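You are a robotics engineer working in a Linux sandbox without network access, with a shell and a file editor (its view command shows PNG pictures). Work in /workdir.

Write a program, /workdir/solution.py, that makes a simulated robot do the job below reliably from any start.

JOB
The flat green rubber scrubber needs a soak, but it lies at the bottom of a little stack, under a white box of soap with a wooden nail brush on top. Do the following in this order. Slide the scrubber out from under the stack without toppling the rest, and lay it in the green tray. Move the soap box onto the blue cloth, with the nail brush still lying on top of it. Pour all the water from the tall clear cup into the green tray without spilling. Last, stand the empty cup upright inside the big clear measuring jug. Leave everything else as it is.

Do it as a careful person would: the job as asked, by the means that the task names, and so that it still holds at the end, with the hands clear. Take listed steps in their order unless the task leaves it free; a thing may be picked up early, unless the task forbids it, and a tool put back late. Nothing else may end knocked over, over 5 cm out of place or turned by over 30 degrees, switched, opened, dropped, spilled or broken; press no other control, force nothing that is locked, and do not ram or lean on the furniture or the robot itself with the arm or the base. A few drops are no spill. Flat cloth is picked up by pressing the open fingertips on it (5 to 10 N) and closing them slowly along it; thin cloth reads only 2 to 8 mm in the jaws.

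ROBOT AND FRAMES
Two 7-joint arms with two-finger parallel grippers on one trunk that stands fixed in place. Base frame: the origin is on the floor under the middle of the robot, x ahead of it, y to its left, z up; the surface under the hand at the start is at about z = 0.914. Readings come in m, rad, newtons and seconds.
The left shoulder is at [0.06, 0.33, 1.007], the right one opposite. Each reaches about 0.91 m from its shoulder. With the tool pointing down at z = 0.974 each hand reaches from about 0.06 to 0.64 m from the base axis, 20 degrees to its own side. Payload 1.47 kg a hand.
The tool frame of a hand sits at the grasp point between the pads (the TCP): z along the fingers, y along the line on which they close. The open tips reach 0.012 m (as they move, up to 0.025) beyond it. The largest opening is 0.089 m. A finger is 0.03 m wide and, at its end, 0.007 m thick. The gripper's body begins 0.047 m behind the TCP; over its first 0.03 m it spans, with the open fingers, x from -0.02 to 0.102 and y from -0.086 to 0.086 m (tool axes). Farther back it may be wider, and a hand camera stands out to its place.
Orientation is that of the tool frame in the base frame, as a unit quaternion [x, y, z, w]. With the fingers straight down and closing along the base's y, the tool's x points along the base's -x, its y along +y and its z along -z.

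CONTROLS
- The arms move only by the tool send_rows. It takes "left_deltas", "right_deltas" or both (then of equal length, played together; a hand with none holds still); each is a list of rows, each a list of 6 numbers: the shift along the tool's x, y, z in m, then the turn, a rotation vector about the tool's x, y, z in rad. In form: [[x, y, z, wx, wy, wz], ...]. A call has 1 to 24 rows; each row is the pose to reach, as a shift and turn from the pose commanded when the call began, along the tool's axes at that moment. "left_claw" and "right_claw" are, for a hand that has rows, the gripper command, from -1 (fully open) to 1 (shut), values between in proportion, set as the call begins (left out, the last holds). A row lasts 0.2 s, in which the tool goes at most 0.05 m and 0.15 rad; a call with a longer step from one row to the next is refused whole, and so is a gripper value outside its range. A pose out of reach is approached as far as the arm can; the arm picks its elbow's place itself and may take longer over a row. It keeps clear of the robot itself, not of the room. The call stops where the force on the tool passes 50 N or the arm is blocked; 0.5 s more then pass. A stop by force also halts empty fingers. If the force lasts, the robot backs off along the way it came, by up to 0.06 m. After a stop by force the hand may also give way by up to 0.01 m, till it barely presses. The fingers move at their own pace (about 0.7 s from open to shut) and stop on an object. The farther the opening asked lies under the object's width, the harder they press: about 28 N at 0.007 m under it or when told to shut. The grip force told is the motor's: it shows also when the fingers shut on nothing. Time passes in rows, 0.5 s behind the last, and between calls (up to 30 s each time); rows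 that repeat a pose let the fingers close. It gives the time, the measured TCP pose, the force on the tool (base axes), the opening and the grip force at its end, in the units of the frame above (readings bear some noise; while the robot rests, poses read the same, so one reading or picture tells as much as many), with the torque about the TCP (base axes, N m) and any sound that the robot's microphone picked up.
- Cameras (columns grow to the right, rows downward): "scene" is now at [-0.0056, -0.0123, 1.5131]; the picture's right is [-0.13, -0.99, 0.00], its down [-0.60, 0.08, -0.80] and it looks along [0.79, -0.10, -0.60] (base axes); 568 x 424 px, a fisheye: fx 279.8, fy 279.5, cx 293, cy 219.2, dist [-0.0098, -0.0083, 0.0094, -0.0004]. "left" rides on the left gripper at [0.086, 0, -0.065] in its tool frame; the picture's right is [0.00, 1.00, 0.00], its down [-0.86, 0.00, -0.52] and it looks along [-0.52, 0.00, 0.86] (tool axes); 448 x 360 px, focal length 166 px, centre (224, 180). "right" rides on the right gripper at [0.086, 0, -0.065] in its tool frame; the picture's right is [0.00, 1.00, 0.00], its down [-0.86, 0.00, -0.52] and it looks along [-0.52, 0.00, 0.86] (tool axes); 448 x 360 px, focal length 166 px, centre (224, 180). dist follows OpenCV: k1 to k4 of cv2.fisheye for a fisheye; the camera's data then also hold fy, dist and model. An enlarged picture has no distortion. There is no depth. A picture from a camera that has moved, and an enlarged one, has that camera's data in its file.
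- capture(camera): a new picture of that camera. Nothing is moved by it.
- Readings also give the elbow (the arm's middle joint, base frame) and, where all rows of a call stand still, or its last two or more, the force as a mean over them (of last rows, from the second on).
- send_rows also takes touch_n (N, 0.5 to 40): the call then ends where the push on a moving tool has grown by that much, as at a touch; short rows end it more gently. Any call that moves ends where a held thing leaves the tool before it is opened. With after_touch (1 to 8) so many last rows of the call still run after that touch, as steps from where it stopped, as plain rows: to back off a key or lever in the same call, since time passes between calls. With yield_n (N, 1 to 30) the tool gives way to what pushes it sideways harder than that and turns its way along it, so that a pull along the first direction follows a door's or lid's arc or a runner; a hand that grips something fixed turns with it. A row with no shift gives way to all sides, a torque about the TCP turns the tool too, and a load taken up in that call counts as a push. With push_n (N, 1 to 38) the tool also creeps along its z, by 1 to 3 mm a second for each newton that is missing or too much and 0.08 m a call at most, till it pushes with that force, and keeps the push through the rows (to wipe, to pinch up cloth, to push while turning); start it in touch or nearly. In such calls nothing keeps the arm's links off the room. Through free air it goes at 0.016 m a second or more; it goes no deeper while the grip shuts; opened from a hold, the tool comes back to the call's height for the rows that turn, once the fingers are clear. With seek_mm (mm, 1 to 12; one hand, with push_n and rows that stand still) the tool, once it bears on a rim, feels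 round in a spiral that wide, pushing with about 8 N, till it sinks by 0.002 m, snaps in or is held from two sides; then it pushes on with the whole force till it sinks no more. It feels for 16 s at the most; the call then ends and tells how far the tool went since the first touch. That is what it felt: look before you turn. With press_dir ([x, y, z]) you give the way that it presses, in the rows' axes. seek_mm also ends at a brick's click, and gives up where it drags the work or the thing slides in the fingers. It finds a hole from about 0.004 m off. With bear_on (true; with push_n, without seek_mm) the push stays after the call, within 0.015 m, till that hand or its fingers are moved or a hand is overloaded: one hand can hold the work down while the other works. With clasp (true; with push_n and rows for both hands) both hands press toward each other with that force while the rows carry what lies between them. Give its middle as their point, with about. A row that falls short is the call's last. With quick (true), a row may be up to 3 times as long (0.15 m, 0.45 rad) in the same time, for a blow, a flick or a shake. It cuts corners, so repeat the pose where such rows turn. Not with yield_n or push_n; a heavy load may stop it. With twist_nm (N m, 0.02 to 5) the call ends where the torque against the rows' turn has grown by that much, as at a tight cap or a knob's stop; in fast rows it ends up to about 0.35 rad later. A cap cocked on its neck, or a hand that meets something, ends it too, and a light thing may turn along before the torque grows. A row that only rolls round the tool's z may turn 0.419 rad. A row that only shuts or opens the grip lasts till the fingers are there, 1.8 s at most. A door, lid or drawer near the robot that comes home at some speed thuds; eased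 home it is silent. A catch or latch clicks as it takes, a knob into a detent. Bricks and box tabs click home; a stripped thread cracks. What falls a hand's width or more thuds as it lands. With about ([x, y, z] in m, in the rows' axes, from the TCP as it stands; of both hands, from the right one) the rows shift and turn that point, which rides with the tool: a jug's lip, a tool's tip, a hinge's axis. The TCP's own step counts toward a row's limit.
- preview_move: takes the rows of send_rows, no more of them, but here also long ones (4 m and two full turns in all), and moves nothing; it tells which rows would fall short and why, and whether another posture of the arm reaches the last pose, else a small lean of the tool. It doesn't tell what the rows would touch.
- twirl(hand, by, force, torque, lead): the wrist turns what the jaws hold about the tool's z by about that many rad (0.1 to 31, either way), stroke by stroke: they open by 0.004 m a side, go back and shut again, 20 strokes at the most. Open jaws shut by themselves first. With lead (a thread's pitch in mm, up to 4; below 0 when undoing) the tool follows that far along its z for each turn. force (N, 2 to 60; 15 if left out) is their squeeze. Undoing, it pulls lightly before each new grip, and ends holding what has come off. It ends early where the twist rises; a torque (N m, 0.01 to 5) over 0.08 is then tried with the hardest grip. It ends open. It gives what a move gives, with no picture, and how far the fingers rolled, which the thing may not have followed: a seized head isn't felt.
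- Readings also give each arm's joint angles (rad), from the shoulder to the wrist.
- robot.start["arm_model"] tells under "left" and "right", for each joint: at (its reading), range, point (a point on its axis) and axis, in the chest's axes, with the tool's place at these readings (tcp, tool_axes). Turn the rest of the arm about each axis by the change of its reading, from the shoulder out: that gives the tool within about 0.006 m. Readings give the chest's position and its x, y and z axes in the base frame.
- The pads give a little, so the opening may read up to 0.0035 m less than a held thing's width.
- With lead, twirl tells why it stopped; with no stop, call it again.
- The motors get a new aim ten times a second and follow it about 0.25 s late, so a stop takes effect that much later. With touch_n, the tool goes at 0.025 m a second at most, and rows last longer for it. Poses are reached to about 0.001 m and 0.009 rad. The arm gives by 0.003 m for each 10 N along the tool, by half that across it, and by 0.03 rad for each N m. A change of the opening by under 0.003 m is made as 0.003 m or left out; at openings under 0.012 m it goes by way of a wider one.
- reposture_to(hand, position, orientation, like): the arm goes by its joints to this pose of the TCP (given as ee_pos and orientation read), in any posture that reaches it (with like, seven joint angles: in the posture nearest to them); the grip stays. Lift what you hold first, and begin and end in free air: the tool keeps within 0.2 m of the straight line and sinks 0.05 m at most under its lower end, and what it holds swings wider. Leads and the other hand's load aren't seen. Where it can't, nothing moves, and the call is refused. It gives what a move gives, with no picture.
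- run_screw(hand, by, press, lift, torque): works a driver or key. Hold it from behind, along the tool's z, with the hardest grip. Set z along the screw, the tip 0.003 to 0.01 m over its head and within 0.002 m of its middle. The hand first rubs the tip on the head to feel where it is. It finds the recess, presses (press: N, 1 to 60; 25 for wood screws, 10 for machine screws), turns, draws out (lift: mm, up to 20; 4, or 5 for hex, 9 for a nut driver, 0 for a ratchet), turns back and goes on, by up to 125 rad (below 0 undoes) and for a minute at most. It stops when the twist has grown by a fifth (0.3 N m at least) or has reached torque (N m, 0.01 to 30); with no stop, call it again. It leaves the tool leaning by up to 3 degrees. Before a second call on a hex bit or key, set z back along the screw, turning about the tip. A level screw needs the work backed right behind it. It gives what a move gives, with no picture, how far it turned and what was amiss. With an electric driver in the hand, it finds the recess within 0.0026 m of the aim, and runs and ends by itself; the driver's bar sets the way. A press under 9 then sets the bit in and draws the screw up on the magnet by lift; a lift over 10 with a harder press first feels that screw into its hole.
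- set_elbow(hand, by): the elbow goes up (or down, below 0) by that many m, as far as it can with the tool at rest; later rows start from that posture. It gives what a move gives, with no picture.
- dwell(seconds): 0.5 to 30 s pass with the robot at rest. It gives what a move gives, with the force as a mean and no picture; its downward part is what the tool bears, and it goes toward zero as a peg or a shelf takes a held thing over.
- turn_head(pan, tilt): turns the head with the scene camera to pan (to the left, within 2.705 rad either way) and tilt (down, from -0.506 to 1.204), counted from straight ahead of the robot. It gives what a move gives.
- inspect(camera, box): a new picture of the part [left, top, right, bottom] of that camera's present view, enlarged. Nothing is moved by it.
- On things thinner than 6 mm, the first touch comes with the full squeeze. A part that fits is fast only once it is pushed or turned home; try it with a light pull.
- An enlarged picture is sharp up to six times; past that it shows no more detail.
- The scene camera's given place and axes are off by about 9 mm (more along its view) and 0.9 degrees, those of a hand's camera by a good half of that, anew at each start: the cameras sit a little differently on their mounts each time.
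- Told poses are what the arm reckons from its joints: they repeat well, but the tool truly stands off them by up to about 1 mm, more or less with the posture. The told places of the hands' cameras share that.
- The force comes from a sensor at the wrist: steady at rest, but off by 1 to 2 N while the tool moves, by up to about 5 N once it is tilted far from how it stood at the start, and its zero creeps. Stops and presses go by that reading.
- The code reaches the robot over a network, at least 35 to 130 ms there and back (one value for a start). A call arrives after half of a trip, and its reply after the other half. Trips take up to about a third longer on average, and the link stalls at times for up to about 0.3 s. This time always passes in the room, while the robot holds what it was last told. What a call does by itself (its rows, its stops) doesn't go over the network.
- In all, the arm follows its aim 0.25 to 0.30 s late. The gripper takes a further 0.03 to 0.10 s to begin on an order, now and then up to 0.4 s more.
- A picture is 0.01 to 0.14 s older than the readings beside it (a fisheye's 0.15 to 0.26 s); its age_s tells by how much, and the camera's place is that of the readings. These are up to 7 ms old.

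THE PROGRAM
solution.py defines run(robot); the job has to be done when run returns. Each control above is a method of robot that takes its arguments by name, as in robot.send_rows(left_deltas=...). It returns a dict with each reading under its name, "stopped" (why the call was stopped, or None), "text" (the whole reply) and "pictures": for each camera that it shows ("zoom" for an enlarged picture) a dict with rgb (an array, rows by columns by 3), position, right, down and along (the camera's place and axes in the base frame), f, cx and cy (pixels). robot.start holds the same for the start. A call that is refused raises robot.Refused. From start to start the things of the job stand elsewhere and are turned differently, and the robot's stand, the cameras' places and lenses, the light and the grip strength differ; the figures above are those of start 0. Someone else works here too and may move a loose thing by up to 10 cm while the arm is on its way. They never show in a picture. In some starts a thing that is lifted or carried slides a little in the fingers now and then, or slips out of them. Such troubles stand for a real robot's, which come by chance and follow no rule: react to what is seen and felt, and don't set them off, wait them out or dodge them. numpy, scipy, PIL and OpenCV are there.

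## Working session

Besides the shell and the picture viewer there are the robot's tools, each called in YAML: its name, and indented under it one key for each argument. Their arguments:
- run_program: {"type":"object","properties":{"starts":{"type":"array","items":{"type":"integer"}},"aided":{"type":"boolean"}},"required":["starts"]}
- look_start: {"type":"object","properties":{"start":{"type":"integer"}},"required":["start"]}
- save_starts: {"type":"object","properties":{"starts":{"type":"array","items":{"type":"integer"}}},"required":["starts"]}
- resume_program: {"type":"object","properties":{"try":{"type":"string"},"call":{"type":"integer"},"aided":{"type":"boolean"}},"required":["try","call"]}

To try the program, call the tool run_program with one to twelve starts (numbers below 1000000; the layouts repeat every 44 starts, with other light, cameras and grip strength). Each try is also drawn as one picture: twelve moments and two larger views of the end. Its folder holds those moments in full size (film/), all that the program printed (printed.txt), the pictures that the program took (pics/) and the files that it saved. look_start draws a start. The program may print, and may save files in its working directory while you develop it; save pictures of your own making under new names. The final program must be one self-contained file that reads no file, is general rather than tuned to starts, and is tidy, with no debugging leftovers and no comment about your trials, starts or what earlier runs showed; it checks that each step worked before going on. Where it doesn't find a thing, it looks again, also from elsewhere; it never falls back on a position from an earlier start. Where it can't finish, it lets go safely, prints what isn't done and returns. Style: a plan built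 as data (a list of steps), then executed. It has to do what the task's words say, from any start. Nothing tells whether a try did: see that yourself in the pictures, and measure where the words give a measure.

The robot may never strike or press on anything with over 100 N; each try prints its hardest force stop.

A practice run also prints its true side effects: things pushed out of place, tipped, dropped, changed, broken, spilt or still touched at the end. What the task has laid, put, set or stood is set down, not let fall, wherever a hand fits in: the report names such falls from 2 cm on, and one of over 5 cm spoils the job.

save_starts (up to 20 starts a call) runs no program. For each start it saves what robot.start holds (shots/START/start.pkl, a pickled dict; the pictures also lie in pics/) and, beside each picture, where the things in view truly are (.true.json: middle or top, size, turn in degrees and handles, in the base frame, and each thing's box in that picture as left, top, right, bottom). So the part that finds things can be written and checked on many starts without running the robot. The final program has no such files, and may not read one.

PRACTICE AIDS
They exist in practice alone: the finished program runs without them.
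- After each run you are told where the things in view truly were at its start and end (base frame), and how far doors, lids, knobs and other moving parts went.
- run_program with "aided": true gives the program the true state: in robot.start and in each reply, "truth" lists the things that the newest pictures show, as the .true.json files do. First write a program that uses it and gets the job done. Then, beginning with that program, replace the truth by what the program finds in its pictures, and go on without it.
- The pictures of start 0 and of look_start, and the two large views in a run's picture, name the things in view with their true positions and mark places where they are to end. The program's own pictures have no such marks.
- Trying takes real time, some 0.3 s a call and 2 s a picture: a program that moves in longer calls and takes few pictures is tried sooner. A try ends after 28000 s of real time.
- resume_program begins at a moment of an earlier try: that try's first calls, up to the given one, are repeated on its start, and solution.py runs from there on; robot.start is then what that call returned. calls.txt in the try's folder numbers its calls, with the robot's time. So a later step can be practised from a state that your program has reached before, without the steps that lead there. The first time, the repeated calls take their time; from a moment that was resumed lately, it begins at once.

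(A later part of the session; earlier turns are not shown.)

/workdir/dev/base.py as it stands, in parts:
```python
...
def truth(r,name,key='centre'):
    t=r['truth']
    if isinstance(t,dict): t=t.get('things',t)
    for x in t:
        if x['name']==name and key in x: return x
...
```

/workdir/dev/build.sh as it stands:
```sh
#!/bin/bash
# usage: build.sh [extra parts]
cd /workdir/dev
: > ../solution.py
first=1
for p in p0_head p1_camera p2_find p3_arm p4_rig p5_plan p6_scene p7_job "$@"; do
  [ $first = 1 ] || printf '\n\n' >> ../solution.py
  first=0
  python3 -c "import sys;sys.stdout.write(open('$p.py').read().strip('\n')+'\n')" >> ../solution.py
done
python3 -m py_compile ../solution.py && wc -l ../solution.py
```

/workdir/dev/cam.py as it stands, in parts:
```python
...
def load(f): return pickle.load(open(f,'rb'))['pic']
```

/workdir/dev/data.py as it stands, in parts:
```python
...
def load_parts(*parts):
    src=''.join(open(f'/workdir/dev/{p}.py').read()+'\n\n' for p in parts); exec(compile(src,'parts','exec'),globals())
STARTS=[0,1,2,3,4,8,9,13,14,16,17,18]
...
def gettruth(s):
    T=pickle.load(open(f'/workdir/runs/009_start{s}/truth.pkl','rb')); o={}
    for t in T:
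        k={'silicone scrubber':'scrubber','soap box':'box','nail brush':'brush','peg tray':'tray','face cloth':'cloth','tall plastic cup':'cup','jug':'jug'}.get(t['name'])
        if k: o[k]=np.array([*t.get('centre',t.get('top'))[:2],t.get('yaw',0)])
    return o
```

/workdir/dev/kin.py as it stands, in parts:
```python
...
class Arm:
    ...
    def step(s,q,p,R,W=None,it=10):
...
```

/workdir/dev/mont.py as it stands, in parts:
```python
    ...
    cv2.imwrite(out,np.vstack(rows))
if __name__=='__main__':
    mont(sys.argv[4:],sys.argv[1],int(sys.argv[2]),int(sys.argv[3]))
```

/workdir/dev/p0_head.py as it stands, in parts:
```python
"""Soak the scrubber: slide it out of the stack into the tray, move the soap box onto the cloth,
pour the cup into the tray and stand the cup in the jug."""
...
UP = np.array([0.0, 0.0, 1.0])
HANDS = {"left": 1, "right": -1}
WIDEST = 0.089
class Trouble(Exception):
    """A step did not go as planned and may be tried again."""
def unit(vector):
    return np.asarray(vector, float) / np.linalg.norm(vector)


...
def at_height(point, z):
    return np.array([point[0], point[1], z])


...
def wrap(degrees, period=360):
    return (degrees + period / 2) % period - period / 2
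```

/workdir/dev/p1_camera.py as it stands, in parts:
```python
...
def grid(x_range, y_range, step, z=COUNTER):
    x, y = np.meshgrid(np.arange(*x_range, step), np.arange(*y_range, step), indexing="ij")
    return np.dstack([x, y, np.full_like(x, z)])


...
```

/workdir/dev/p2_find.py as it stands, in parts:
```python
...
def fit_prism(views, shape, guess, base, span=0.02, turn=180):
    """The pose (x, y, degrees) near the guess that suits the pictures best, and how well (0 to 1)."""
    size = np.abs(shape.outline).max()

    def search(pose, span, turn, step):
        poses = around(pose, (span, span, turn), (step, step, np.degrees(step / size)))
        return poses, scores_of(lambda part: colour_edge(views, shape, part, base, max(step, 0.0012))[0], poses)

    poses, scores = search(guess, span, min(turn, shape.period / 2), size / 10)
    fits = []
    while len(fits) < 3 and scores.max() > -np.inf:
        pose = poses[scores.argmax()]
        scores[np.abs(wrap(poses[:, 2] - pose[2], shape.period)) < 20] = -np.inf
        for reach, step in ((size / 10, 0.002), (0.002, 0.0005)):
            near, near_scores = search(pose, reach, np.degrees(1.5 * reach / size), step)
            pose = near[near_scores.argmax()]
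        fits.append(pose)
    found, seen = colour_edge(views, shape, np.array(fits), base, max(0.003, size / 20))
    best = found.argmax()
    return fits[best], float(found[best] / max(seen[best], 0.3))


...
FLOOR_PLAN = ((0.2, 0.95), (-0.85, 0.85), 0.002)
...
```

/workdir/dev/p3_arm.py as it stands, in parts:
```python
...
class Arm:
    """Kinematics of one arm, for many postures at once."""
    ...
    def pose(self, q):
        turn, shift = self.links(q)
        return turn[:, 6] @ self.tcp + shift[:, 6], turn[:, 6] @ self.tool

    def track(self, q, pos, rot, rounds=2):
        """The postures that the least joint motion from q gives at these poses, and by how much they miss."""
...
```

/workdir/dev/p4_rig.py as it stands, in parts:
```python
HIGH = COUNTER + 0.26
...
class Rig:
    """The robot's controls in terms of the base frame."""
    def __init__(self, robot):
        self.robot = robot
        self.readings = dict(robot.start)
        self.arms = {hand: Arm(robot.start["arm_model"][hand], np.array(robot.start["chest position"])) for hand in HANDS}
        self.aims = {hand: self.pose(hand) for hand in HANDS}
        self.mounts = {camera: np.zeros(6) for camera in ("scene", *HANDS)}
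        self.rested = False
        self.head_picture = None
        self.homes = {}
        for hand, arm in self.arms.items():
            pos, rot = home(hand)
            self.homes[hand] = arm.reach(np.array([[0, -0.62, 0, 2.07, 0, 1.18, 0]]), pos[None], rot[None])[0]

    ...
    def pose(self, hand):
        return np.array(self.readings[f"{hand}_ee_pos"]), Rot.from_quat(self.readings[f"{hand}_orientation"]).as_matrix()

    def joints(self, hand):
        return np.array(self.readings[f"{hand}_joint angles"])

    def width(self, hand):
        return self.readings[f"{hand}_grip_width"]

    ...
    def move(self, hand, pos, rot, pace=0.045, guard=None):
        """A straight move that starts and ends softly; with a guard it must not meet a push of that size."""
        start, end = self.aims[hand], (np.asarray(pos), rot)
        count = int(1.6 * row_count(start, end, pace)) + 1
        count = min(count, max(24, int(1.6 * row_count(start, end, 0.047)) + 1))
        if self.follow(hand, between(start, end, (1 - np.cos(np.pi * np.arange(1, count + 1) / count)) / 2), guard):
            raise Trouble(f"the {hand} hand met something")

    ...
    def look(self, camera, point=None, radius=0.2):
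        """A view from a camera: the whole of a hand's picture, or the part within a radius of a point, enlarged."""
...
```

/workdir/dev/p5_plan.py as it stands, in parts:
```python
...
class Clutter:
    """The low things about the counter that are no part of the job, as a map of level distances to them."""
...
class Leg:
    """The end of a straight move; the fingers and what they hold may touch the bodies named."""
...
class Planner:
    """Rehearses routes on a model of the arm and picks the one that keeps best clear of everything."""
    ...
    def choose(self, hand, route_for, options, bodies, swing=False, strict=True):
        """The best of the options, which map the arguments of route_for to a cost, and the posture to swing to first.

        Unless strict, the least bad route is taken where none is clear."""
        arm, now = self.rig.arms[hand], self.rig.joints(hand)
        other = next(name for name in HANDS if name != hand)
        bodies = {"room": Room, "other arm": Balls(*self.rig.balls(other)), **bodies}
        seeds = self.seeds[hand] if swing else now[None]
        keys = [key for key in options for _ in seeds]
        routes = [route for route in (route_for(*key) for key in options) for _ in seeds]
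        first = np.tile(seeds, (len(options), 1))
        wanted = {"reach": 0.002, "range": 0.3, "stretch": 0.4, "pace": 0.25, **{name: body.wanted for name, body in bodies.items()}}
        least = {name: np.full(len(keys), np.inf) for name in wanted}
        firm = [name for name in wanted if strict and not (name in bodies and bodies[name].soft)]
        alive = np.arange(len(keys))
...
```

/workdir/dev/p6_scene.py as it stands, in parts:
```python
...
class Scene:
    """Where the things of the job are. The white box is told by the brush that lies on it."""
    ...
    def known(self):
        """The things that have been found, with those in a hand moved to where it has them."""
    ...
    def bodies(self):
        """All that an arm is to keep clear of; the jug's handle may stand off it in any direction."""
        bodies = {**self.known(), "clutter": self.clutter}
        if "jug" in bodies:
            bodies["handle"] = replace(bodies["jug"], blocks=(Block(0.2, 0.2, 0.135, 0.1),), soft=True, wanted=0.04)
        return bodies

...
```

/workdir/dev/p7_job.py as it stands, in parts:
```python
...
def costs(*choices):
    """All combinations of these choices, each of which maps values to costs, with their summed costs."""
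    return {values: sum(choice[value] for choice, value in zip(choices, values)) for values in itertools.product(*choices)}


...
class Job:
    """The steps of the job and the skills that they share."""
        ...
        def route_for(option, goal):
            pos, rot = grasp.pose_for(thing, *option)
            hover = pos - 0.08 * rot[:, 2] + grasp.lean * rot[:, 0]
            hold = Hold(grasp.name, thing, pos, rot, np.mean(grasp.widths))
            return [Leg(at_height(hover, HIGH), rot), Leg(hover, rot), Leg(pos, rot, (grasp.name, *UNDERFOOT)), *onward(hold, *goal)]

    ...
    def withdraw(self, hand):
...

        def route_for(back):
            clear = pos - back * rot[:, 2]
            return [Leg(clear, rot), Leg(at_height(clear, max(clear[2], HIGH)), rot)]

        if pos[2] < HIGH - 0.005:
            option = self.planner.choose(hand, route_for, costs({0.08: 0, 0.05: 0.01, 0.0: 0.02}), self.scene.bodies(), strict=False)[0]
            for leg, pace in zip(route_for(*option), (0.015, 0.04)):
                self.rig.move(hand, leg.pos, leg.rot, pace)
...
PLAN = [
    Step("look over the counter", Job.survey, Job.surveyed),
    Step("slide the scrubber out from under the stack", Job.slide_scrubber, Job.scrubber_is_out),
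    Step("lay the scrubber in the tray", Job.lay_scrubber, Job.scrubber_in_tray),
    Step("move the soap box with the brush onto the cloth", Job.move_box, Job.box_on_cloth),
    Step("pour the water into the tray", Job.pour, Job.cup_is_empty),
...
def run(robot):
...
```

```bash
cd /workdir; ls shots; cat > dev/offline.py <<'E'
"""dry run of the plan on the arm model: python3 dev/offline.py starts..."""
import sys,json,pickle,time,glob,os
exec(''.join(open(f'/workdir/dev/{p}.py').read()+'\n\n' for p in 'p0_head p1_camera p2_find p3_arm p4_rig p5_plan p6_scene p7_job'.split()))
NAMES={'silicone scrubber':'scrubber','soap box':'box','peg tray':'tray','face cloth':'cloth','tall plastic cup':'cup','jug':'jug'}
def layout(s):
    T=[]
    for f in glob.glob(f'/workdir/shots/{s}/pics/*.true.json'): T+=json.load(open(f))['things']
    if os.path.exists(f'/workdir/runs/009_start{s}/truth.pkl'): T+=pickle.load(open(f'/workdir/runs/009_start{s}/truth.pkl','rb'))
    o={}; socks=[]
    for t in T:
        k=NAMES.get(t['name'])
        if k: o[k]=np.array([*t.get('centre',t.get('top'))[:2],0 if k in('cup','jug','cloth') else wrap(t.get('yaw',0)+90,180)])
        if 'sock' in t['name']: socks.append(t['centre'])
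    return o,socks
class Fake:
    class Refused(Exception): pass
    def __init__(s,st):
        s.arms={h:Arm(st['arm_model'][h],np.array(st['chest position'])) for h in HANDS}; s.q={h:np.array(st[h+'_joint angles']) for h in HANDS}; s.w={h:WIDEST for h in HANDS}; s.start={**st,**s.read()}; s.start['pictures']=st['pictures']; s.f=-3
    def read(s):
        r={'stopped':None}
        for h in s.q:
            p,R=s.arms[h].pose(s.q[h][None]); r.update({h+'_ee_pos':p[0],h+'_orientation':Rot.from_matrix(R[0]).as_quat(),h+'_grip_width':s.w[h],h+'_joint angles':s.q[h].copy()})
        return r
    def send_rows(s,**k):
        for h in s.q:
            if h+'_claw' in k: s.w[h]=(1-k[h+'_claw'])/2*WIDEST; s.w[h]+=0.012*(s.w[h]<0.063)
            if h+'_deltas' in k:
                p,R=s.arms[h].pose(s.q[h][None]); D=np.array(k[h+'_deltas']); assert len(D)<=24
                E=np.vstack([np.zeros(6),D]); assert np.linalg.norm(np.diff(E[:,:3],axis=0),axis=1).max()<0.05 and (Rot.from_rotvec(E[:-1,3:]).inv()*Rot.from_rotvec(E[1:,3:])).magnitude().max()<0.15
                for row in D:
                    q,e=s.arms[h].track(s.q[h][None],p+R[0]@row[:3],R@Rot.from_rotvec(row[3:]).as_matrix(),4); s.q[h]=q[0]
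        return s.read()
    def reposture_to(s,hand,position,orientation,like):
        s.q[hand]=s.arms[hand].track(np.array([like]),np.array([position]),Rot.from_quat([orientation]).as_matrix(),5)[0][0]; return s.read()
    def dwell(s,**k): return s.read()
def lower(self,hand,depth):
    pos,rot=self.aims[hand]; self.move(hand,pos-UP*(depth-0.007),rot); return depth-0.007
Rig.lower=lower
W=[3]
def weight(self,hand): W[0]-=1; return W[0]
Rig.weight=weight
def survey(self):
    o,socks=CUR
    for k,v in o.items(): self.things[k].pose=v.copy()
    self.front_edge=EDGE; plan=grid(*FLOOR_PLAN); self.clutter=Clutter(np.maximum(np.min([np.linalg.norm(plan[...,:2]-c[:2],axis=2) for c in socks+[[2,2]]],0)-0.045,0))
Scene.survey=survey
def find(self,name,views): return True
Scene.find=find; Scene.overview=lambda s:[1]; Scene.sight=lambda s,h,n:0
_choose=Planner.choose
def choose(self,hand,route_for,options,bodies,swing=False,strict=True):
    t=time.time(); name=getattr(route_for,'__qualname__',None) or route_for.func.__qualname__
    try: key,q=_choose(self,hand,route_for,options,bodies,swing,strict)
    except Trouble:
        least,keys,index=self.last; print('   FAIL',hand,name,'leg',index,{k:f'{(v>0).mean():.2f}/{v.max():.3f}' for k,v in least.items() if (v<=0).any()}); raise
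    least,keys,best,cost,n,qe=self.last
    wanted={"reach": 0.0015, "range": 0.3, "stretch": 0.4, "pace": 0.25,'room':.025,'other arm':.03,**{k:b.wanted for k,b in bodies.items()}}
    if VERB and (swing or VERB>1): print(f'   {hand:5} {name.split(".")[1][:8]:8} {json.dumps(key,default=float)} c={cost:.2f} {n}/{len(keys)} {time.time()-t:.1f}s',{k:round(float(v[best]),3) for k,v in least.items() if v[best]<wanted[k]*.8})
    return key,q
Planner.choose=choose
VERB=int(os.environ.get('V',1))
if __name__=='__main__':
    for s in map(int,sys.argv[1:]):
        CUR=layout(s); print('== start',s,{k:np.round(v,2).tolist() for k,v in CUR[0].items()})
        if len(CUR[0])<6: continue
        EDGE=CUR[0]['box'][0]-0.2
        run(Fake(pickle.load(open(f'/workdir/shots/{s}/start.pkl','rb'))))
E
V=2 timeout 500 python3 dev/offline.py 0 2>&1 | head -60
```

```text
0
1
10
11
12
13
14
15
16
17
18
19
2
3
4
5
8
9
== start 0 {'scrubber': [0.5, -0.15, 0.0], 'tray': [0.45, 0.09, 79.0], 'box': [0.51, -0.16, 0.0], 'cloth': [0.73, 0.08, 0.0], 'cup': [0.51, 0.44, 0.0], 'jug': [0.49, -0.47, 0.0]}
   left  pick     [[-1, 42], []] c=0.26 15/30 0.1s {'box': 0.011}
   right pick     [[5, 95], [0.0]] c=1.04 40/60 0.1s {'other arm': 0.009, 'box': 0.007}
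   right pull_scr [0.0] c=0.57 3/3 0.0s {'other arm': 0.009}
   right withdraw [0.08] c=0.08 3/3 0.0s {}
   left  withdraw [0.08] c=0.21 3/3 0.0s {'box': 0.014}
   right pick     [[-1, 90.0], [2.317550127564034e-16]] c=0.12 168/210 0.7s {'tray': 0.015}
   right lay_scru [2.317550127564034e-16] c=0.10 6/7 0.1s {'tray': 0.016}
   right withdraw [0.08] c=0.60 3/3 0.0s {'stretch': 0.165, 'tray': 0.012}
   left  pick     [[-1, 43], [7.999999999999998, 0.0]] c=0.46 285/1170 4.3s {'box': 0.011}
   left  move_box [7.999999999999998, 0.0] c=0.12 19/39 0.1s {}
   left  withdraw [0.08] c=0.82 3/3 0.0s {'stretch': 0.088, 'box': 0.014}
   left  pick     [[-40.0, 20], [0.0, 1]] c=0.57 438/1980 7.6s {'cup': 0.012}
   left  pour     [0.0, 1] c=0.12 11/18 0.1s {}
   left  put_asid [0, -20.034239961778997] c=0.16 27/55 0.1s {}
   left  withdraw [0.08] c=0.67 3/3 0.0s {'cup': 0.01}
   right pick     [[0.0, 85], [-20.03423996177904]] c=0.10 626/700 2.5s {}
   right stand_cu [-20.03423996177904] c=0.08 7/7 0.1s {}
   right withdraw [0.08] c=1.29 3/3 0.0s {'jug': 0.01, 'cup': 0.01, 'handle': 0.017}
The job is done.
```

```bash
cd /workdir; python3 - <<'E'
p=open('dev/p7_job.py').read()
p=p.replace('''        def route_for(back):
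            clear = pos - back * rot[:, 2]
            return [Leg(clear, rot), Leg(at_height(clear, max(clear[2], HIGH)), rot)]

        if pos[2] < HIGH - 0.005:
            option = self.planner.choose(hand, route_for, costs({0.08: 0, 0.05: 0.01, 0.0: 0.02}), self.scene.bodies(), strict=False)[0]
''','''        def route_for(back, inward):
            clear = pos - back * rot[:, 2]
            return [Leg(clear, rot), Leg(at_height(clear + inward * unit(self.rig.arms[hand].shoulder - clear), HIGH), rot)]

        if pos[2] < HIGH - 0.005:
            options = costs({0.08: 0, 0.05: 0.01, 0.0: 0.02}, {0.0: 0, 0.08: 0.03})
            option = self.planner.choose(hand, route_for, options, self.scene.bodies(), strict=False)[0]
''')
open('dev/p7_job.py','w').write(p)
E
export OMP_NUM_THREADS=1 OPENBLAS_NUM_THREADS=1; (python3 dev/offline.py 2 3 4 5 8 9 10 11 > tmp/o1.txt 2>&1 &  python3 dev/offline.py 12 13 14 15 16 17 18 19 > tmp/o2.txt 2>&1; wait); cat tmp/o1.txt tmp/o2.txt | sed -E 's/([0-9]\.[0-9]{3})[0-9]+(e-[0-9]+)?/\1/g' | cut -c1-190 | grep -v "c=0\.[0-4]" | grep -v "c=1.04"
```

```text
== start 2 {'scrubber': [0.55, -0.1, 0.0], 'tray': [0.48, 0.21, -6.0], 'box': [0.56, -0.1, 0.0], 'cloth': [0.78, 0.13, 0.0], 'cup': [0.44, 0.48, 0.0], 'jug': [0.48, -0.48, 0.0]}
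   right pick     [[5, 95], [0.0]] c=1.03 50/60 0.2s {'other arm': 0.009, 'box': 0.007}
   left  pick     [[-40.0, 20], [0.0, 1]] c=0.56 412/1980 7.8s {'cup': 0.012}
The job is done.
== start 3 {'scrubber': [0.5, -0.15, 0.0], 'tray': [0.5, 0.08, -3.0], 'box': [0.51, -0.16, 0.0], 'cloth': [0.73, 0.08, 0.0], 'cup': [0.36, 0.15, 0.0], 'jug': [0.51, -0.37, 0.0]}
   left  pick     [[-1, 50], [7.999, 0.0]] c=0.66 265/1170 4.7s {'box': 0.006, 'clutter': 0.011}
   left  pick     [[-80.0, 14], [0.0, -1]] c=0.61 174/1980 7.2s {'cup': 0.015}
The job is done.
== start 4 {'scrubber': [0.55, -0.15, 0.0], 'tray': [0.48, 0.13, -32.0], 'box': [0.56, -0.16, 0.0], 'cloth': [0.78, 0.08, 0.0], 'cup': [0.49, 0.37, 0.0], 'jug': [0.56, -0.39, 0.0]}
   right pick     [[5, 95], [0.0]] c=1.19 43/60 0.1s {'range': 0.177, 'other arm': 0.009, 'box': 0.007}
   left  pick     [[-1, 43], [28.0, 0.0]] c=0.51 158/1170 5.3s {'box': 0.011}
   left  pick     [[-40.0, 20], [0.0, -1]] c=0.56 409/1980 8.0s {'cup': 0.012}
The job is done.
== start 5 {'scrubber': [0.5, -0.15, 0.0], 'tray': [0.44, 0.12, -61.0], 'box': [0.51, -0.16, 0.0], 'cloth': [0.73, 0.08, 0.0], 'cup': [0.38, 0.46, 0.0], 'jug': [0.46, -0.45, 0.0]}
   left  pick     [[-60.0, 14], [0.0, 1]] c=0.57 359/1980 6.7s {'cup': 0.015}
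The job is done.
== start 8 {'scrubber': [0.5, -0.2, 0.0], 'tray': [0.42, 0.05, 8.0], 'box': [0.51, -0.2, 0.0], 'cloth': [0.73, 0.03, 0.0], 'cup': [0.44, 0.23, 0.0], 'jug': [0.45, -0.47, 0.0]}
   right pick     [[5, 95], [0.0]] c=1.19 31/60 0.1s {'range': 0.176, 'other arm': 0.009, 'box': 0.007}
   left  pick     [[-60.0, 14], [0.0, -1]] c=0.58 339/1980 7.0s {'cup': 0.015}
The job is done.
== start 9 {'scrubber': [0.5, -0.2, 0.0], 'tray': [0.5, 0.07, 3.0], 'box': [0.51, -0.2, 0.0], 'cloth': [0.73, 0.03, 0.0], 'cup': [0.45, 0.25, 0.0], 'jug': [0.38, -0.46, 0.0]}
   right pick     [[5, 95], [0.0]] c=1.19 31/60 0.1s {'range': 0.177, 'other arm': 0.009, 'box': 0.007}
   left  pick     [[-60.0, 14], [0.0, -1]] c=0.57 307/1980 6.0s {'cup': 0.015}
The job is done.
== start 10 {'scrubber': [0.55, -0.15, 0.0], 'tray': [0.5, 0.12, -17.0], 'box': [0.56, -0.16, 0.0], 'cloth': [0.78, 0.08, 0.0], 'cup': [0.48, 0.33, 0.0], 'jug': [0.46, -0.44, 0.0]}
   right pick     [[5, 95], [0.0]] c=1.19 43/60 0.2s {'range': 0.177, 'other arm': 0.009, 'box': 0.007}
   left  pick     [[-40.0, 20], [0.0, -1]] c=0.56 386/1980 7.4s {'cup': 0.012}
The job is done.
== start 11 {'scrubber': [0.5, -0.15, 0.0], 'tray': [0.43, 0.19, 43.0], 'box': [0.51, -0.16, 0.0], 'cloth': [0.73, 0.08, 0.0], 'cup': [0.55, 0.42, 0.0], 'jug': [0.49, -0.48, 0.0]}
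   left  pick     [[40.0, 20], [0.0, 1]] c=0.58 552/1980 10.0s {'cup': 0.012}
The job is done.
== start 12 {'scrubber': [0.5, -0.15, 0.0], 'tray': [0.42, 0.12, -55.0], 'box': [0.51, -0.16, 0.0], 'cloth': [0.73, 0.08, 0.0], 'cup': [0.44, 0.38, 0.0], 'jug': [0.43, -0.54, 0.0]}
   left  pick     [[-60.0, 20], [0.0, 1]] c=0.58 363/1980 7.4s {'cup': 0.012}
The job is done.
== start 13 {'scrubber': [0.45, -0.15, 0.0], 'tray': [0.39, 0.18, -27.0], 'box': [0.46, -0.16, 0.0], 'cloth': [0.68, 0.08, 0.0], 'cup': [0.42, 0.48, 0.0], 'jug': [0.42, -0.38, 0.0]}
   right pick     [[5, 95], [0.0]] c=1.01 38/60 0.1s {'other arm': 0.009, 'box': 0.007}
   left  pick     [[-40.0, 20], [-25.0, 1]] c=0.59 350/1980 11.8s {'cup': 0.012}
The job is done.
== start 14 {'scrubber': [0.55, -0.1, 0.0], 'tray': [0.52, 0.12, 79.0], 'box': [0.56, -0.1, 0.0], 'cloth': [0.78, 0.13, 0.0], 'cup': [0.58, 0.59, 0.0], 'jug': [0.43, -0.5, 0.0]}
   right pick     [[5, 95], [0.0]] c=1.03 50/60 0.2s {'other arm': 0.009, 'box': 0.007}
   left  pick     [[-1, 50], [28.0, 0.0]] c=0.71 260/1170 3.9s {'box': 0.006, 'clutter': 0.011}
   left  pick     [[0.0, 14], [0.0, 1]] c=0.52 527/1980 16.2s {'cup': 0.015}
The job is done.
== start 15 {'scrubber': [0.5, -0.15, 0.0], 'tray': [0.46, 0.15, 4.0], 'box': [0.51, -0.16, 0.0], 'cloth': [0.73, 0.08, 0.0], 'cup': [0.52, 0.39, 0.0], 'jug': [0.44, -0.53, 0.0]}
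   left  pick     [[-40.0, 14], [0.0, -1]] c=0.55 505/1980 9.9s {'cup': 0.015}
The job is done.
== start 16 {'scrubber': [0.5, -0.1, 0.0], 'tray': [0.4, 0.2, -10.0], 'box': [0.51, -0.1, 0.0], 'cloth': [0.73, 0.13, 0.0], 'cup': [0.4, 0.54, 0.0], 'jug': [0.4, -0.44, 0.0]}
   right pick     [[5, 95], [0.0]] c=1.02 47/60 0.1s {'other arm': 0.009, 'box': 0.007}
   left  pick     [[-40.0, 14], [-50.0, -1]] c=0.59 321/1980 7.3s {'cup': 0.015}
The job is done.
== start 17 {'scrubber': [0.5, -0.15, 0.0], 'tray': [0.44, 0.1, -15.0], 'box': [0.51, -0.16, 0.0], 'cloth': [0.73, 0.08, 0.0], 'cup': [0.5, 0.5, 0.0], 'jug': [0.49, -0.38, 0.0]}
   left  pick     [[-40.0, 14], [-25.0, 1]] c=0.58 458/1980 9.9s {'cup': 0.015}
The job is done.
== start 18 {'scrubber': [0.55, -0.15, 0.0], 'tray': [0.43, 0.13, -3.0], 'box': [0.56, -0.16, 0.0], 'cloth': [0.78, 0.08, 0.0], 'cup': [0.46, 0.51, 0.0], 'jug': [0.55, -0.31, 0.0]}
   right pick     [[5, 100], [0.0]] c=2.95 43/60 0.1s {'range': 0.222, 'other arm': 0.009, 'box': 0.008, 'handle': -0.011}
   left  pick     [[-1, 43], [28.0, 0.0]] c=0.89 158/1170 4.1s {'box': 0.011, 'handle': 0.015}
   left  pick     [[-60.0, 14], [0.0, 1]] c=0.58 418/1980 10.3s {'cup': 0.015}
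The job is done.
== start 19 {'scrubber': [0.5, -0.2, 0.0], 'tray': [0.42, 0.1, -65.0], 'box': [0.51, -0.2, 0.0], 'cloth': [0.73, 0.03, 0.0], 'cup': [0.49, 0.47, 0.0]}
```

```bash
cd /workdir; df -h . | tail -1; cat > dev/log.py <<'E'
import pickle, time, json, traceback
_LOG = open("log.txt", "w", buffering=1)
_N = {"call": 0, "find": 0, "view": 0}
_NAMES = {'silicone scrubber': 'scrubber', 'soap box': 'soap', 'nail brush': 'box', 'peg tray': 'tray', 'face cloth': 'cloth', 'tall plastic cup': 'cup', 'jug': 'jug'}
_TRUTH = {}
def _log(*a): print(*a, file=_LOG)
def _r(v, n=3): return np.round(np.asarray(v, float), n).tolist()
_call = Rig.call
def _call2(self, control, **k):
    _N["call"] += 1
    r = _call(self, control, **k)
    for t in r.get("truth", []) or []:
        n = _NAMES.get(t["name"])
        if n and not (n == "tray" and "centre" not in t):
            v = np.array([*t.get("centre", t.get("top")), t.get("yaw", 0) + 90, t.get("tilt", 0)], float)
            held = n in [h.name for h in _JOB.scene.holds.values()] or (n == "soap" and "box" in [h.name for h in _JOB.scene.holds.values()])
            if n in _TRUTH and np.abs(v - _TRUTH[n])[:3].max() > 0.004 and not held: _log(f"  ~~ truth {n} {_r(_TRUTH[n])} -> {_r(v)}")
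            _TRUTH[n] = v
    if control not in ("inspect", "capture") and not (control == "dwell" and k["seconds"] == 0.5):
        hs = [h for h in HANDS if h + "_deltas" in k or k.get("hand") == h] or [h for h in _JOB.scene.holds]
        _log(f"{_N['call']} t={r.get('time')} {control}", *[f"{h} {len(k.get(h + '_deltas', []))}r at {_r(r[h + '_ee_pos'], 4)} F{r[h + '_force']} w={r[h + '_grip_width']} q={_r(r[h + '_joint angles'], 2)}" for h in hs], (r.get("stopped") or "")[:110], *[l for l in r.get("text", "").split("\n") if "sound" in l or "heard" in l])
    return r
Rig.call = _call2
_look = Rig.look
def _look2(self, *a, **k):
    v = _look(self, *a, **k); _N["view"] += 1; v.number = _N["view"]
    pic = {**v.picture, "rgb": cv2.imencode(".png", np.asarray(v.picture["rgb"])[..., ::-1])[1]}
    pickle.dump({"camera": v.camera, "pic": pic, "mount": self.mounts[v.camera], "free": cv2.imencode(".png", (v.free * 255).astype(np.uint8))[1]}, open(f"v{v.number:03}.pkl", "wb"))
    return v
Rig.look = _look2
_Q = []
for _cls in (Prism, Vessel):
    def _wrap(f):
        def g(self, *a):
            r = f(self, *a); _Q.append(r); return r
        return g
    _cls.search = _wrap(_cls.search)
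_find = Scene.find
def _find2(self, name, views):
    _Q.clear(); t0 = time.time(); th = self.things[name]; self.known()
    before = {n: (None if t.pose is None else t.pose.copy(), t.floor) for n, t in self.things.items()}
    ok = _find(self, name, views); T = _TRUTH.get(name)
    err = "" if T is None else f"err {_r((_Q[-1][0][:2] - T[:2]) * 1000, 1)} {wrap(_Q[-1][0][2] - T[3], th.look.period) if name in ('box', 'scrubber', 'tray') else 0:.1f}"
    _log(f"  find {name} v{[v.number for v in views]} {'ok' if ok else 'NOT FOUND'} {_r(_Q[-1][0])} q={[round(q[1], 2) for q in _Q]} {err} {time.time() - t0:.1f}s")
    with open("finds.pkl", "ab") as f: pickle.dump({"name": name, "views": [v.number for v in views], "before": before, "held": [h.name for h in self.holds.values()], "truth": dict(_TRUTH), "got": list(_Q)}, f)
    return ok
Scene.find = _find2
_choose = Planner.choose
def _choose2(self, hand, route_for, options, bodies, swing=False, strict=True):
    t = time.time(); name = getattr(route_for, '__qualname__', None) or route_for.func.__qualname__
    try: key, q = _choose(self, hand, route_for, options, bodies, swing, strict)
    except Trouble:
        least, keys, index = self.last; _log('  PLANFAIL', hand, name, 'leg', index, {k: f'{(v > 0).mean():.2f}/{v.max():.3f}' for k, v in least.items() if (v <= 0).any()}); raise
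    least, keys, best, cost, n, qe = self.last
    wanted = {"reach": 0.0015, "range": 0.3, "stretch": 0.4, "pace": 0.25, 'room': .025, 'other arm': .03, **{k: b.wanted for k, b in bodies.items()}}
    _log(f'  plan {hand} {name.split(".")[1]} {json.dumps(key, default=lambda v: round(float(v), 2))} c={cost:.2f} {n}/{len(keys)} {time.time() - t:.1f}s', {k: round(float(v[best]), 3) for k, v in least.items() if v[best] < wanted[k] * .8}, 'qend', _r(qe, 2))
    return key, q
Planner.choose = _choose2
_cal = calibrate
def calibrate(views):
    r = _cal(views); _log("  calibrate", r[1], {k: _r(v, 4) for k, v in r[0].items()}); return r
_init = Job.__init__
def _init2(self, robot):
    global _JOB; _JOB = self; _init(self, robot)
Job.__init__ = _init2
_tinit = Trouble.__init__
def _tinit2(self, *a):
    _log("  !! TROUBLE", *a); _tinit(self, *a)
Trouble.__init__ = _tinit2
_carry_out = carry_out
def carry_out(job, step):
    _log("== STEP", step.name); r = _carry_out(job, step)
    if job.scene.clutter is not None and step is PLAN[0]:
        _log("  edge", job.scene.front_edge); cv2.imwrite("clutter.png", np.clip(job.scene.clutter.gaps * 2500, 0, 255).astype(np.uint8)[::-1, ::-1])
    return r
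E
dev/build.sh log
```

```text
/dev/vda        252G  1.9G   80G   3% /
1487 ../solution.py
```

run_program:
  starts: [0]
  aided: true

```text
start 0: the program ran to its end; ended at 492 s after 206 calls; force stops 0; side effects: none; picture: runs/010_start0/film.png
truly, at the start (base frame, m): silicone scrubber middle [0.5, -0.149, 0.921], turned -90.0 degrees; peg tray top [0.452, 0.092, 0.918], turned 169.0 degrees; soap box middle [0.509, -0.155, 0.944], turned -90.0 degrees; face cloth middle [0.731, 0.078, 0.917], its own corners [[0.596, 0.216, 0.918], [0.593, -0.046, 0.917], [0.858, -0.054, 0.916], [0.862, 0.209, 0.919]], 100% lying open; tall plastic cup middle [0.511, 0.435, 0.987], turned 37.0 degrees; peg tray middle [0.452, 0.092, 0.934], turned 169.0 degrees; jug top [0.486, -0.468, 0.918], turned -70.0 degrees; nail brush middle [0.509, -0.155, 0.978], turned -90.0 degrees; striped sport socks middle [0.66, -0.15, 0.941]; striped sport socks middle [0.65, -0.27, 0.941]; measuring jug middle [0.491, -0.482, 0.986], turned -70.0 degrees
truly, at the end (base frame, m): silicone scrubber middle [0.412, -0.138, 0.921], turned -90.0 degrees; peg tray top [0.452, 0.092, 0.918], turned 169.0 degrees; soap box middle [0.533, -0.156, 0.931], turned -102.0 degrees; face cloth middle [0.731, 0.078, 0.917], its own corners [[0.596, 0.216, 0.918], [0.593, -0.046, 0.917], [0.858, -0.054, 0.916], [0.862, 0.209, 0.919]], 100% lying open; tall plastic cup middle [0.511, 0.435, 0.987], turned 37.0 degrees; peg tray middle [0.452, 0.092, 0.934], turned 169.0 degrees; jug top [0.486, -0.468, 0.918], turned -70.0 degrees; measuring jug middle [0.491, -0.482, 0.986], turned -70.0 degrees; worn sponge middle [0.624, -0.505, 0.925]; sponge middle [0.66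, 0.4, 0.93]; sink stopper middle [0.62, 0.28, 0.928], turned -90.0 degrees; striped sport socks middle [0.65, -0.27, 0.941]; nail brush middle [0.533, -0.156, 0.965], turned -102.0 degrees; powder scoop middle [0.77, -0.45, 0.935], turned -10.0 degrees; scrubbing brush middle [0.79, 0.383, 0.956], turned -82.0 degrees
truly, parts that move: tumble dryer program dial turns from 0 (shut) to 315 (open) degrees: 0 at the start, 0 to 0 on the way, 0 at the end; tumble dryer water tank slides from 0 (shut) to 200 (open) mm: 0 at the start, 0 to 0 on the way, 0 at the end; top drawer slides from 0 (shut) to 420 (open) mm: 0 at the start, 0 to 0 on the way, 0 at the end; kitchen scale tare button slides from 0 (shut) to 2 (open) mm: -0 at the start, -0 to -0 on the way, -0 at the end
lay the scrubber in the tray: the right hand did not get hold of the scrubber
lay the scrubber in the tray: the right hand did not get hold of the scrubber
lay the scrubber in the tray: the right hand did not get hold of the scrubber
lay the scrubber in the tray: the right hand did not get hold of the scrubber
lay the scrubber in the tray: the right hand did not get hold of the scrubber
lay the scrubber in the tray: the right hand did not get hold of the scrubber
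Not done: lay the scrubber in the tray; move the soap box with the brush onto the cloth; pour the water into the tray; stand the cup in the jug
```

```bash
cd /workdir; cut -c1-200 runs/010_start0/log.txt | sed -E 's/ q=\[[^]]*, [^]]*, [^]]*\]//' | head -110
```

```text
1 t=3.4 reposture_to right 0r at [0.4501, -0.4404, 1.2197] F[-1.1, 0.9, -0.2] w=0.0887 
2 t=6.7 reposture_to left 0r at [0.4497, 0.44, 1.2199] F[-0.7, -0.2, -0.7] w=0.0887 
== STEP look over the counter
3 t=7.9 turn_head 
6 t=11.7 send_rows left 10r at [0.4979, 0.4233, 1.1705] F[-0.5, -0.1, 0.0] w=0.0887 
9 t=15.6 send_rows left 10r at [0.448, 0.3003, 1.2206] F[-0.7, 0.2, -0.4] w=0.0887 
12 t=19.6 send_rows left 10r at [0.4978, 0.1462, 1.1704] F[-0.6, -0.3, -0.4] w=0.0887 
15 t=23.9 send_rows left 12r at [0.4496, 0.4401, 1.2197] F[-0.6, -0.2, -0.5] w=0.0887 
16 t=26.5 send_rows right 10r at [0.4978, -0.4226, 1.1707] F[-1.0, 0.8, 0.0] w=0.0887 
19 t=30.4 send_rows right 10r at [0.4474, -0.3003, 1.2207] F[-1.2, 0.6, -0.3] w=0.0887 
22 t=34.4 send_rows right 10r at [0.4978, -0.1469, 1.1705] F[-0.7, 0.6, -0.1] w=0.0887 
25 t=38.6 send_rows right 12r at [0.4497, -0.44, 1.2201] F[-1.1, 0.9, -0.2] w=0.0887 
  calibrate 6.23426407018457e-05 {'left': [-0.0053, -0.004, -0.0045, 0.0071, 0.0007, 0.0033], 'right': [0.0, -0.0078, 0.0054, -0.0001, 0.0027, 0.0003], 'scene': [0.0131, -0.0091, 0.0004, -0.0073, -0.0
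  find box v[7, 8, 9, 10] ok [0.51, -0.155, 0.0] q=[0.74] err [0.6, 0.5] 0.0 2.0s
  find scrubber v[7, 8, 9, 10] ok [0.502, -0.148, 0.53] q=[0.97] err [2.5, 0.9] 0.5 3.5s
  find tray v[7, 8, 9, 10] ok [0.452, 0.093, 78.732] q=[0.96] err [0.1, 0.9] -0.3 3.9s
  find cloth v[7, 8, 9, 10] ok [0.732, 0.077, -2.631] q=[0.96] err [1.5, -1.0] 0.0 8.1s
  find jug v[7, 8, 9, 10] ok [0.486, -0.467, 0.0] q=[0.86] err [-0.4, 1.2] 0.0 0.8s
  find cup v[7, 8, 9, 10] ok [0.511, 0.435, 0.0] q=[0.66] err [-0.2, 0.2] 0.0 0.8s
  find box v[11, 12, 13, 14] ok [0.51, -0.154, 0.0] q=[0.72] err [1.2, 0.6] 0.0 2.2s
  find scrubber v[11, 12, 13, 14] ok [0.503, -0.148, 0.626] q=[0.98] err [3.0, 1.1] 0.6 3.2s
  find tray v[11, 12, 13, 14] ok [0.452, 0.093, 78.932] q=[0.96] err [0.2, 0.9] -0.1 4.2s
  find cloth v[11, 12, 13, 14] ok [0.734, 0.078, -2.011] q=[0.94] err [2.9, -0.1] 0.0 8.5s
  find jug v[11, 12, 13, 14] ok [0.486, -0.467, 0.0] q=[0.87] err [-0.4, 1.2] 0.0 0.4s
  find cup v[11, 12, 13, 14] ok [0.512, 0.436, 0.0] q=[0.66] err [0.6, 0.6] 0.0 0.4s
  edge 0.3020000000000001
== STEP slide the scrubber out from under the stack
  plan left pick [[-1, 42], []] c=0.26 15/30 0.2s {'box': 0.011} qend [0.21, 0.36, 0.49, 1.89, 0.95, 0.61, -1.66]
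35 t=91.1 reposture_to left 0r at [0.5094, -0.0626, 1.1736] F[-0.5, -1.2, -1.2] w=0.0887 
  find box v[15, 16] ok [0.51, -0.154, 0.0] q=[0.83] err [0.7, 0.7] 0.0 1.4s
39 t=96.5 send_rows left 10r at [0.5095, -0.0617, 1.0076] F[-1.1, -1.1, -1.7] w=0.0887 
  find box v[17, 18] ok [0.509, -0.155, -0.598] q=[0.88] err [0.2, 0.4] -0.6 1.2s
43 t=104.4 send_rows left 23r at [0.5095, -0.1213, 0.9552] F[-0.9, -1.3, -1.3] w=0.0887 
44 t=105.7 send_rows left 1r at [0.5093, -0.1211, 0.9553] F[-1.5, -0.8, -1.2] w=0.0612 
  find scrubber v[19, 20] ok [0.502, -0.148, -0.24] q=[0.9] err [1.0, 0.7] -0.2 2.4s
48 t=110.9 send_rows left 4r at [0.5094, -0.1221, 0.9567] F[-0.7, -1.0, -3.2] w=0.0612 
49 t=116.3 send_rows left 24r at [0.5392, -0.1218, 0.9577] F[-0.9, -1.1, -2.8] w=0.0612 
  plan right pick [[5, 95], [0.0]] c=1.06 40/60 0.1s {'other arm': 0.009, 'box': 0.007} qend [0.76, -0.38, -0.21, 2.52, -0.15, 0.92, -2.57]
50 t=120.0 reposture_to right 0r at [0.4295, -0.1491, 1.1743] F[0.1, 0.2, 0.3] w=0.0887 
  find scrubber v[21, 22] ok [0.503, -0.149, -0.143] q=[0.98] err [2.2, 0.3] -0.1 1.6s
54 t=125.6 send_rows right 10r at [0.4308, -0.1501, 1.0122] F[-0.1, 0.3, 0.2] w=0.0887 
  find scrubber v[23, 24] ok [0.503, -0.149, -0.576] q=[0.97] err [2.4, 0.1] -0.6 1.7s
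58 t=134.3 send_rows right 24r at [0.4675, -0.1463, 0.9351] F[-0.3, 0.0, 0.2] w=0.0887 
59 t=135.3 send_rows right 1r at [0.4679, -0.1462, 0.9365] F[-1.2, -0.6, 2.7] w=0.0735 
  plan right pull_scrubber [0.0] c=0.61 3/3 0.0s {'other arm': 0.008} qend [0.73, -0.37, -0.17, 2.52, -0.13, 0.92, -2.58]
61 t=142.0 send_rows right 24r at [0.3783, -0.1461, 0.9364] F[1.5, -0.2, 3.4] w=0.0735 
62 t=143.2 send_rows right 1r at [0.3771, -0.1459, 0.9353] F[-0.1, 0.2, 0.2] w=0.0887 
  plan right withdraw [0.08, 0.0] c=0.08 6/6 0.1s {} qend [0.79, -0.41, -0.16, 1.85, -0.11, 1.62, -2.59]
64 t=147.1 send_rows right 10r at [0.3702, -0.1461, 1.0151] F[0.1, 0.0, 0.0] w=0.0887 
65 t=149.1 send_rows right 7r at [0.3706, -0.146, 1.1735] F[0.0, 0.1, -0.1] w=0.0887 
66 t=152.6 reposture_to right 0r at [0.4498, -0.4402, 1.2196] F[-0.9, 0.6, 0.0] w=0.0887 
67 t=153.6 send_rows left 2r at [0.5401, -0.1222, 0.9578] F[-0.6, -1.2, -2.7] w=0.0612 
68 t=157.1 send_rows left 16r at [0.5401, -0.1226, 0.9418] F[-0.2, -1.5, -1.2] w=0.0612 stopped in row 14 (left hand): the force on the tool changed by as 
69 t=158.1 send_rows left 1r at [0.5402, -0.1226, 0.9418] F[-0.7, -1.1, -1.4] w=0.0771 
  plan left withdraw [0.08, 0.0] c=0.21 6/6 0.0s {'box': 0.014} qend [0.1, 0.38, 0.42, 1.25, 0.67, 1.34, -1.39]
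71 t=161.9 send_rows left 10r at [0.5526, -0.0644, 0.9956] F[-0.8, -1.5, -1.1] w=0.0771 
72 t=164.3 send_rows left 9r at [0.5523, -0.0646, 1.1743] F[0.0, -1.2, -1.3] w=0.0771 
73 t=165.3 send_rows left 1r at [0.5524, -0.0645, 1.1742] F[0.0, -1.3, -1.4] w=0.0887 
75 t=168.7 reposture_to left 0r at [0.4499, 0.4405, 1.2201] F[-0.8, 0.5, -0.6] w=0.0887 
  find box v[25, 26, 27, 28] ok [0.534, -0.155, -11.926] q=[0.68] err [0.8, 0.7] 0.1 2.9s
  find scrubber v[25, 26, 27, 28] ok [0.413, -0.145, -0.046] q=[0.99] err [2.0, 0.6] -0.0 4.2s
  find tray v[25, 26, 27, 28] ok [0.452, 0.093, 78.892] q=[0.96] err [0.4, 0.9] -0.1 4.0s
  find cloth v[25, 26, 27, 28] ok [0.733, 0.077, -2.321] q=[0.94] err [2.4, -0.6] 0.0 8.6s
  find jug v[25, 26, 27, 28] ok [0.486, -0.467, 0.0] q=[0.87] err [0.0, 0.8] 0.0 0.4s
  find cup v[25, 26, 27, 28] ok [0.512, 0.436, 0.0] q=[0.67] err [0.6, 0.6] 0.0 0.4s
== STEP lay the scrubber in the tray
  plan right pick [[-1, 90.0], [-0.04638893243674291]] c=0.12 167/210 0.7s {'tray': 0.015} qend [0.35, 0.39, 0.56, 1.68, -0.23, 1.14, 1.41]
81 t=193.5 reposture_to right 0r at [0.4035, -0.1511, 1.1742] F[0.0, 0.1, 0.1] w=0.0887 
  find scrubber v[29, 30] ok [0.412, -0.145, 0.05] q=[0.96] err [1.0, 1.1] 0.1 2.6s
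85 t=200.2 send_rows right 10r at [0.4023, -0.1509, 1.0147] F[0.0, 0.2, 0.3] w=0.0887 
  find scrubber v[31, 32] ok [0.412, -0.145, 0.58] q=[0.97] err [1.2, 0.8] 0.6 1.6s
89 t=208.4 send_rows right 23r at [0.4027, -0.152, 0.9347] F[0.4, -0.1, 0.0] w=0.0887 
90 t=210.2 send_rows right 1r at [0.4026, -0.1517, 0.9354] F[0.5, -0.1, 0.7] w=0.0604 
  !! TROUBLE the right hand did not get hold of the scrubber
92 t=212.5 send_rows right 1r at [0.4027, -0.1517, 0.9343] F[0.2, 0.0, 0.2] w=0.0887 
  plan right withdraw [0.08, 0.0] c=0.05 6/6 0.0s {} qend [0.09, -0.26, 0.31, 1.7, 0.08, 1.69, 0.83]
94 t=216.3 send_rows right 10r at [0.4033, -0.152, 1.0149] F[0.3, 0.1, 0.0] w=0.0887 
95 t=218.3 send_rows right 7r at [0.403, -0.1514, 1.1736] F[0.3, 0.0, 0.1] w=0.0887 
96 t=220.5 reposture_to right 0r at [0.4495, -0.4406, 1.2198] F[-0.7, 0.7, 0.0] w=0.0887 
  find box v[33, 34, 35, 36] ok [0.534, -0.155, -11.926] q=[0.66] err [1.0, 0.7] 0.1 3.1s
  find scrubber v[33, 34, 35, 36] ok [0.413, -0.145, 0.05] q=[0.98] err [2.1, 0.3] 0.1 3.5s
  find tray v[33, 34, 35, 36] ok [0.453, 0.093, 79.092] q=[0.96] err [0.6, 0.9] 0.1 4.2s
  find cloth v[33, 34, 35, 36] ok [0.734, 0.078, -2.011] q=[0.94] err [2.9, -0.1] 0.0 8.9s
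  find jug v[33, 34, 35, 36] ok [0.486, -0.467, 0.0] q=[0.87] err [-0.4, 1.2] 0.0 0.4s
  find cup v[33, 34, 35, 36] ok [0.512, 0.436, 0.0] q=[0.66] err [0.6, 0.6] 0.0 0.4s
  plan right pick [[-1, 90.0], [0.05026476560962434]] c=0.12 167/210 0.8s {'tray': 0.015} qend [0.35, 0.39, 0.56, 1.67, -0.23, 1.14, 1.41]
102 t=245.6 reposture_to right 0r at [0.4037, -0.1503, 1.174] F[-0.3, 0.1, 0.3] w=0.0887 
  find scrubber v[37, 38] ok [0.412, -0.144, 0.147] q=[0.96] err [1.1, 0.8] 0.1 2.1s
106 t=251.8 send_rows right 10r at [0.4024, -0.1502, 1.0142] F[0.0, 0.4, 0.0] w=0.0887 
  find scrubber v[39, 40] ok [0.412, -0.144, 0.244] q=[0.97] err [0.8, 1.0] 0.2 1.6s
110 t=260.1 send_rows right 23r at [0.4025, -0.1502, 0.9353] F[-0.1, 0.2, 0.2] w=0.0887 
111 t=261.9 send_rows right 1r at [0.4026, -0.15, 0.9362] F[-0.5, -0.2, 3.0] w=0.0608 
  !! TROUBLE the right hand did not get hold of the scrubber
113 t=264.2 send_rows right 1r at [0.4022, -0.1503, 0.9346] F[0.1, 0.1, 0.2] w=0.0887 
  plan right withdraw [0.08, 0.0] c=0.06 6/6 0.0s {} qend [0.08, -0.26, 0.32, 1.7, 0.08, 1.69, 0.84]
115 t=268.2 send_rows right 10r at [0.4022, -0.1501, 1.0151] F[0.0, 0.0, -0.3] w=0.0887 
116 t=270.2 send_rows right 7r at [0.4027, -0.1503, 1.174] F[0.0, 0.2, -0.2] w=0.0887 
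117 t=272.4 reposture_to right 0r at [0.45, -0.4404, 1.22] F[-0.9, 1.1, -0.2] w=0.0887 
  find box v[41, 42, 43, 44] ok [0.534, -0.155, -11.926] q=[0.68] err [0.7, 0.7] 0.1 2.7s
  find scrubber v[41, 42, 43, 44] ok [0.413, -0.143, 0.244] q=[0.98] err [1.7, 1.0] 0.2 4.9s
  find tray v[41, 42, 43, 44] ok [0.452, 0.093, 79.052] q=[0.96] err [0.2, 0.9] 0.1 5.2s
  find cloth v[41, 42, 43, 44] ok [0.734, 0.078, -1.856] q=[0.94] err [2.8, -0.2] 0.0 9.3s
  find jug v[41, 42, 43, 44] ok [0.486, -0.467, 0.0] q=[0.88] err [0.0, 0.8] 0.0 0.4s
  find cup v[41, 42, 43, 44] ok [0.512, 0.436, 0.0] q=[0.67] err [0.6, 0.6] 0.0 0.4s
  plan right pick [[-1, 90.0], [0.24357216170235885]] c=0.12 169/210 0.7s {'tray': 0.015} qend [0.35, 0.39, 0.56, 1.68, -0.23, 1.14, 1.41]
123 t=299.8 reposture_to right 0r at [0.4033, -0.1486, 1.1746] F[0.2, 0.1, -0.1] w=0.0887 
  find scrubber v[45, 46] ok [0.412, -0.143, 0.34] q=[0.96] err [1.2, 1.0] 0.3 4.4s
127 t=308.2 send_rows right 10r at [0.4028, -0.1493, 1.0145] F[0.1, 0.3, 0.0] w=0.0887 
  find scrubber v[47, 48] ok [0.412, -0.143, 0.437] q=[0.97] err [0.8, 1.1] 0.4 3.9s
131 t=318.9 send_rows right 23r at [0.4025, -0.1489, 0.9347] F[-0.1, 0.4, 0.3] w=0.0887 
```

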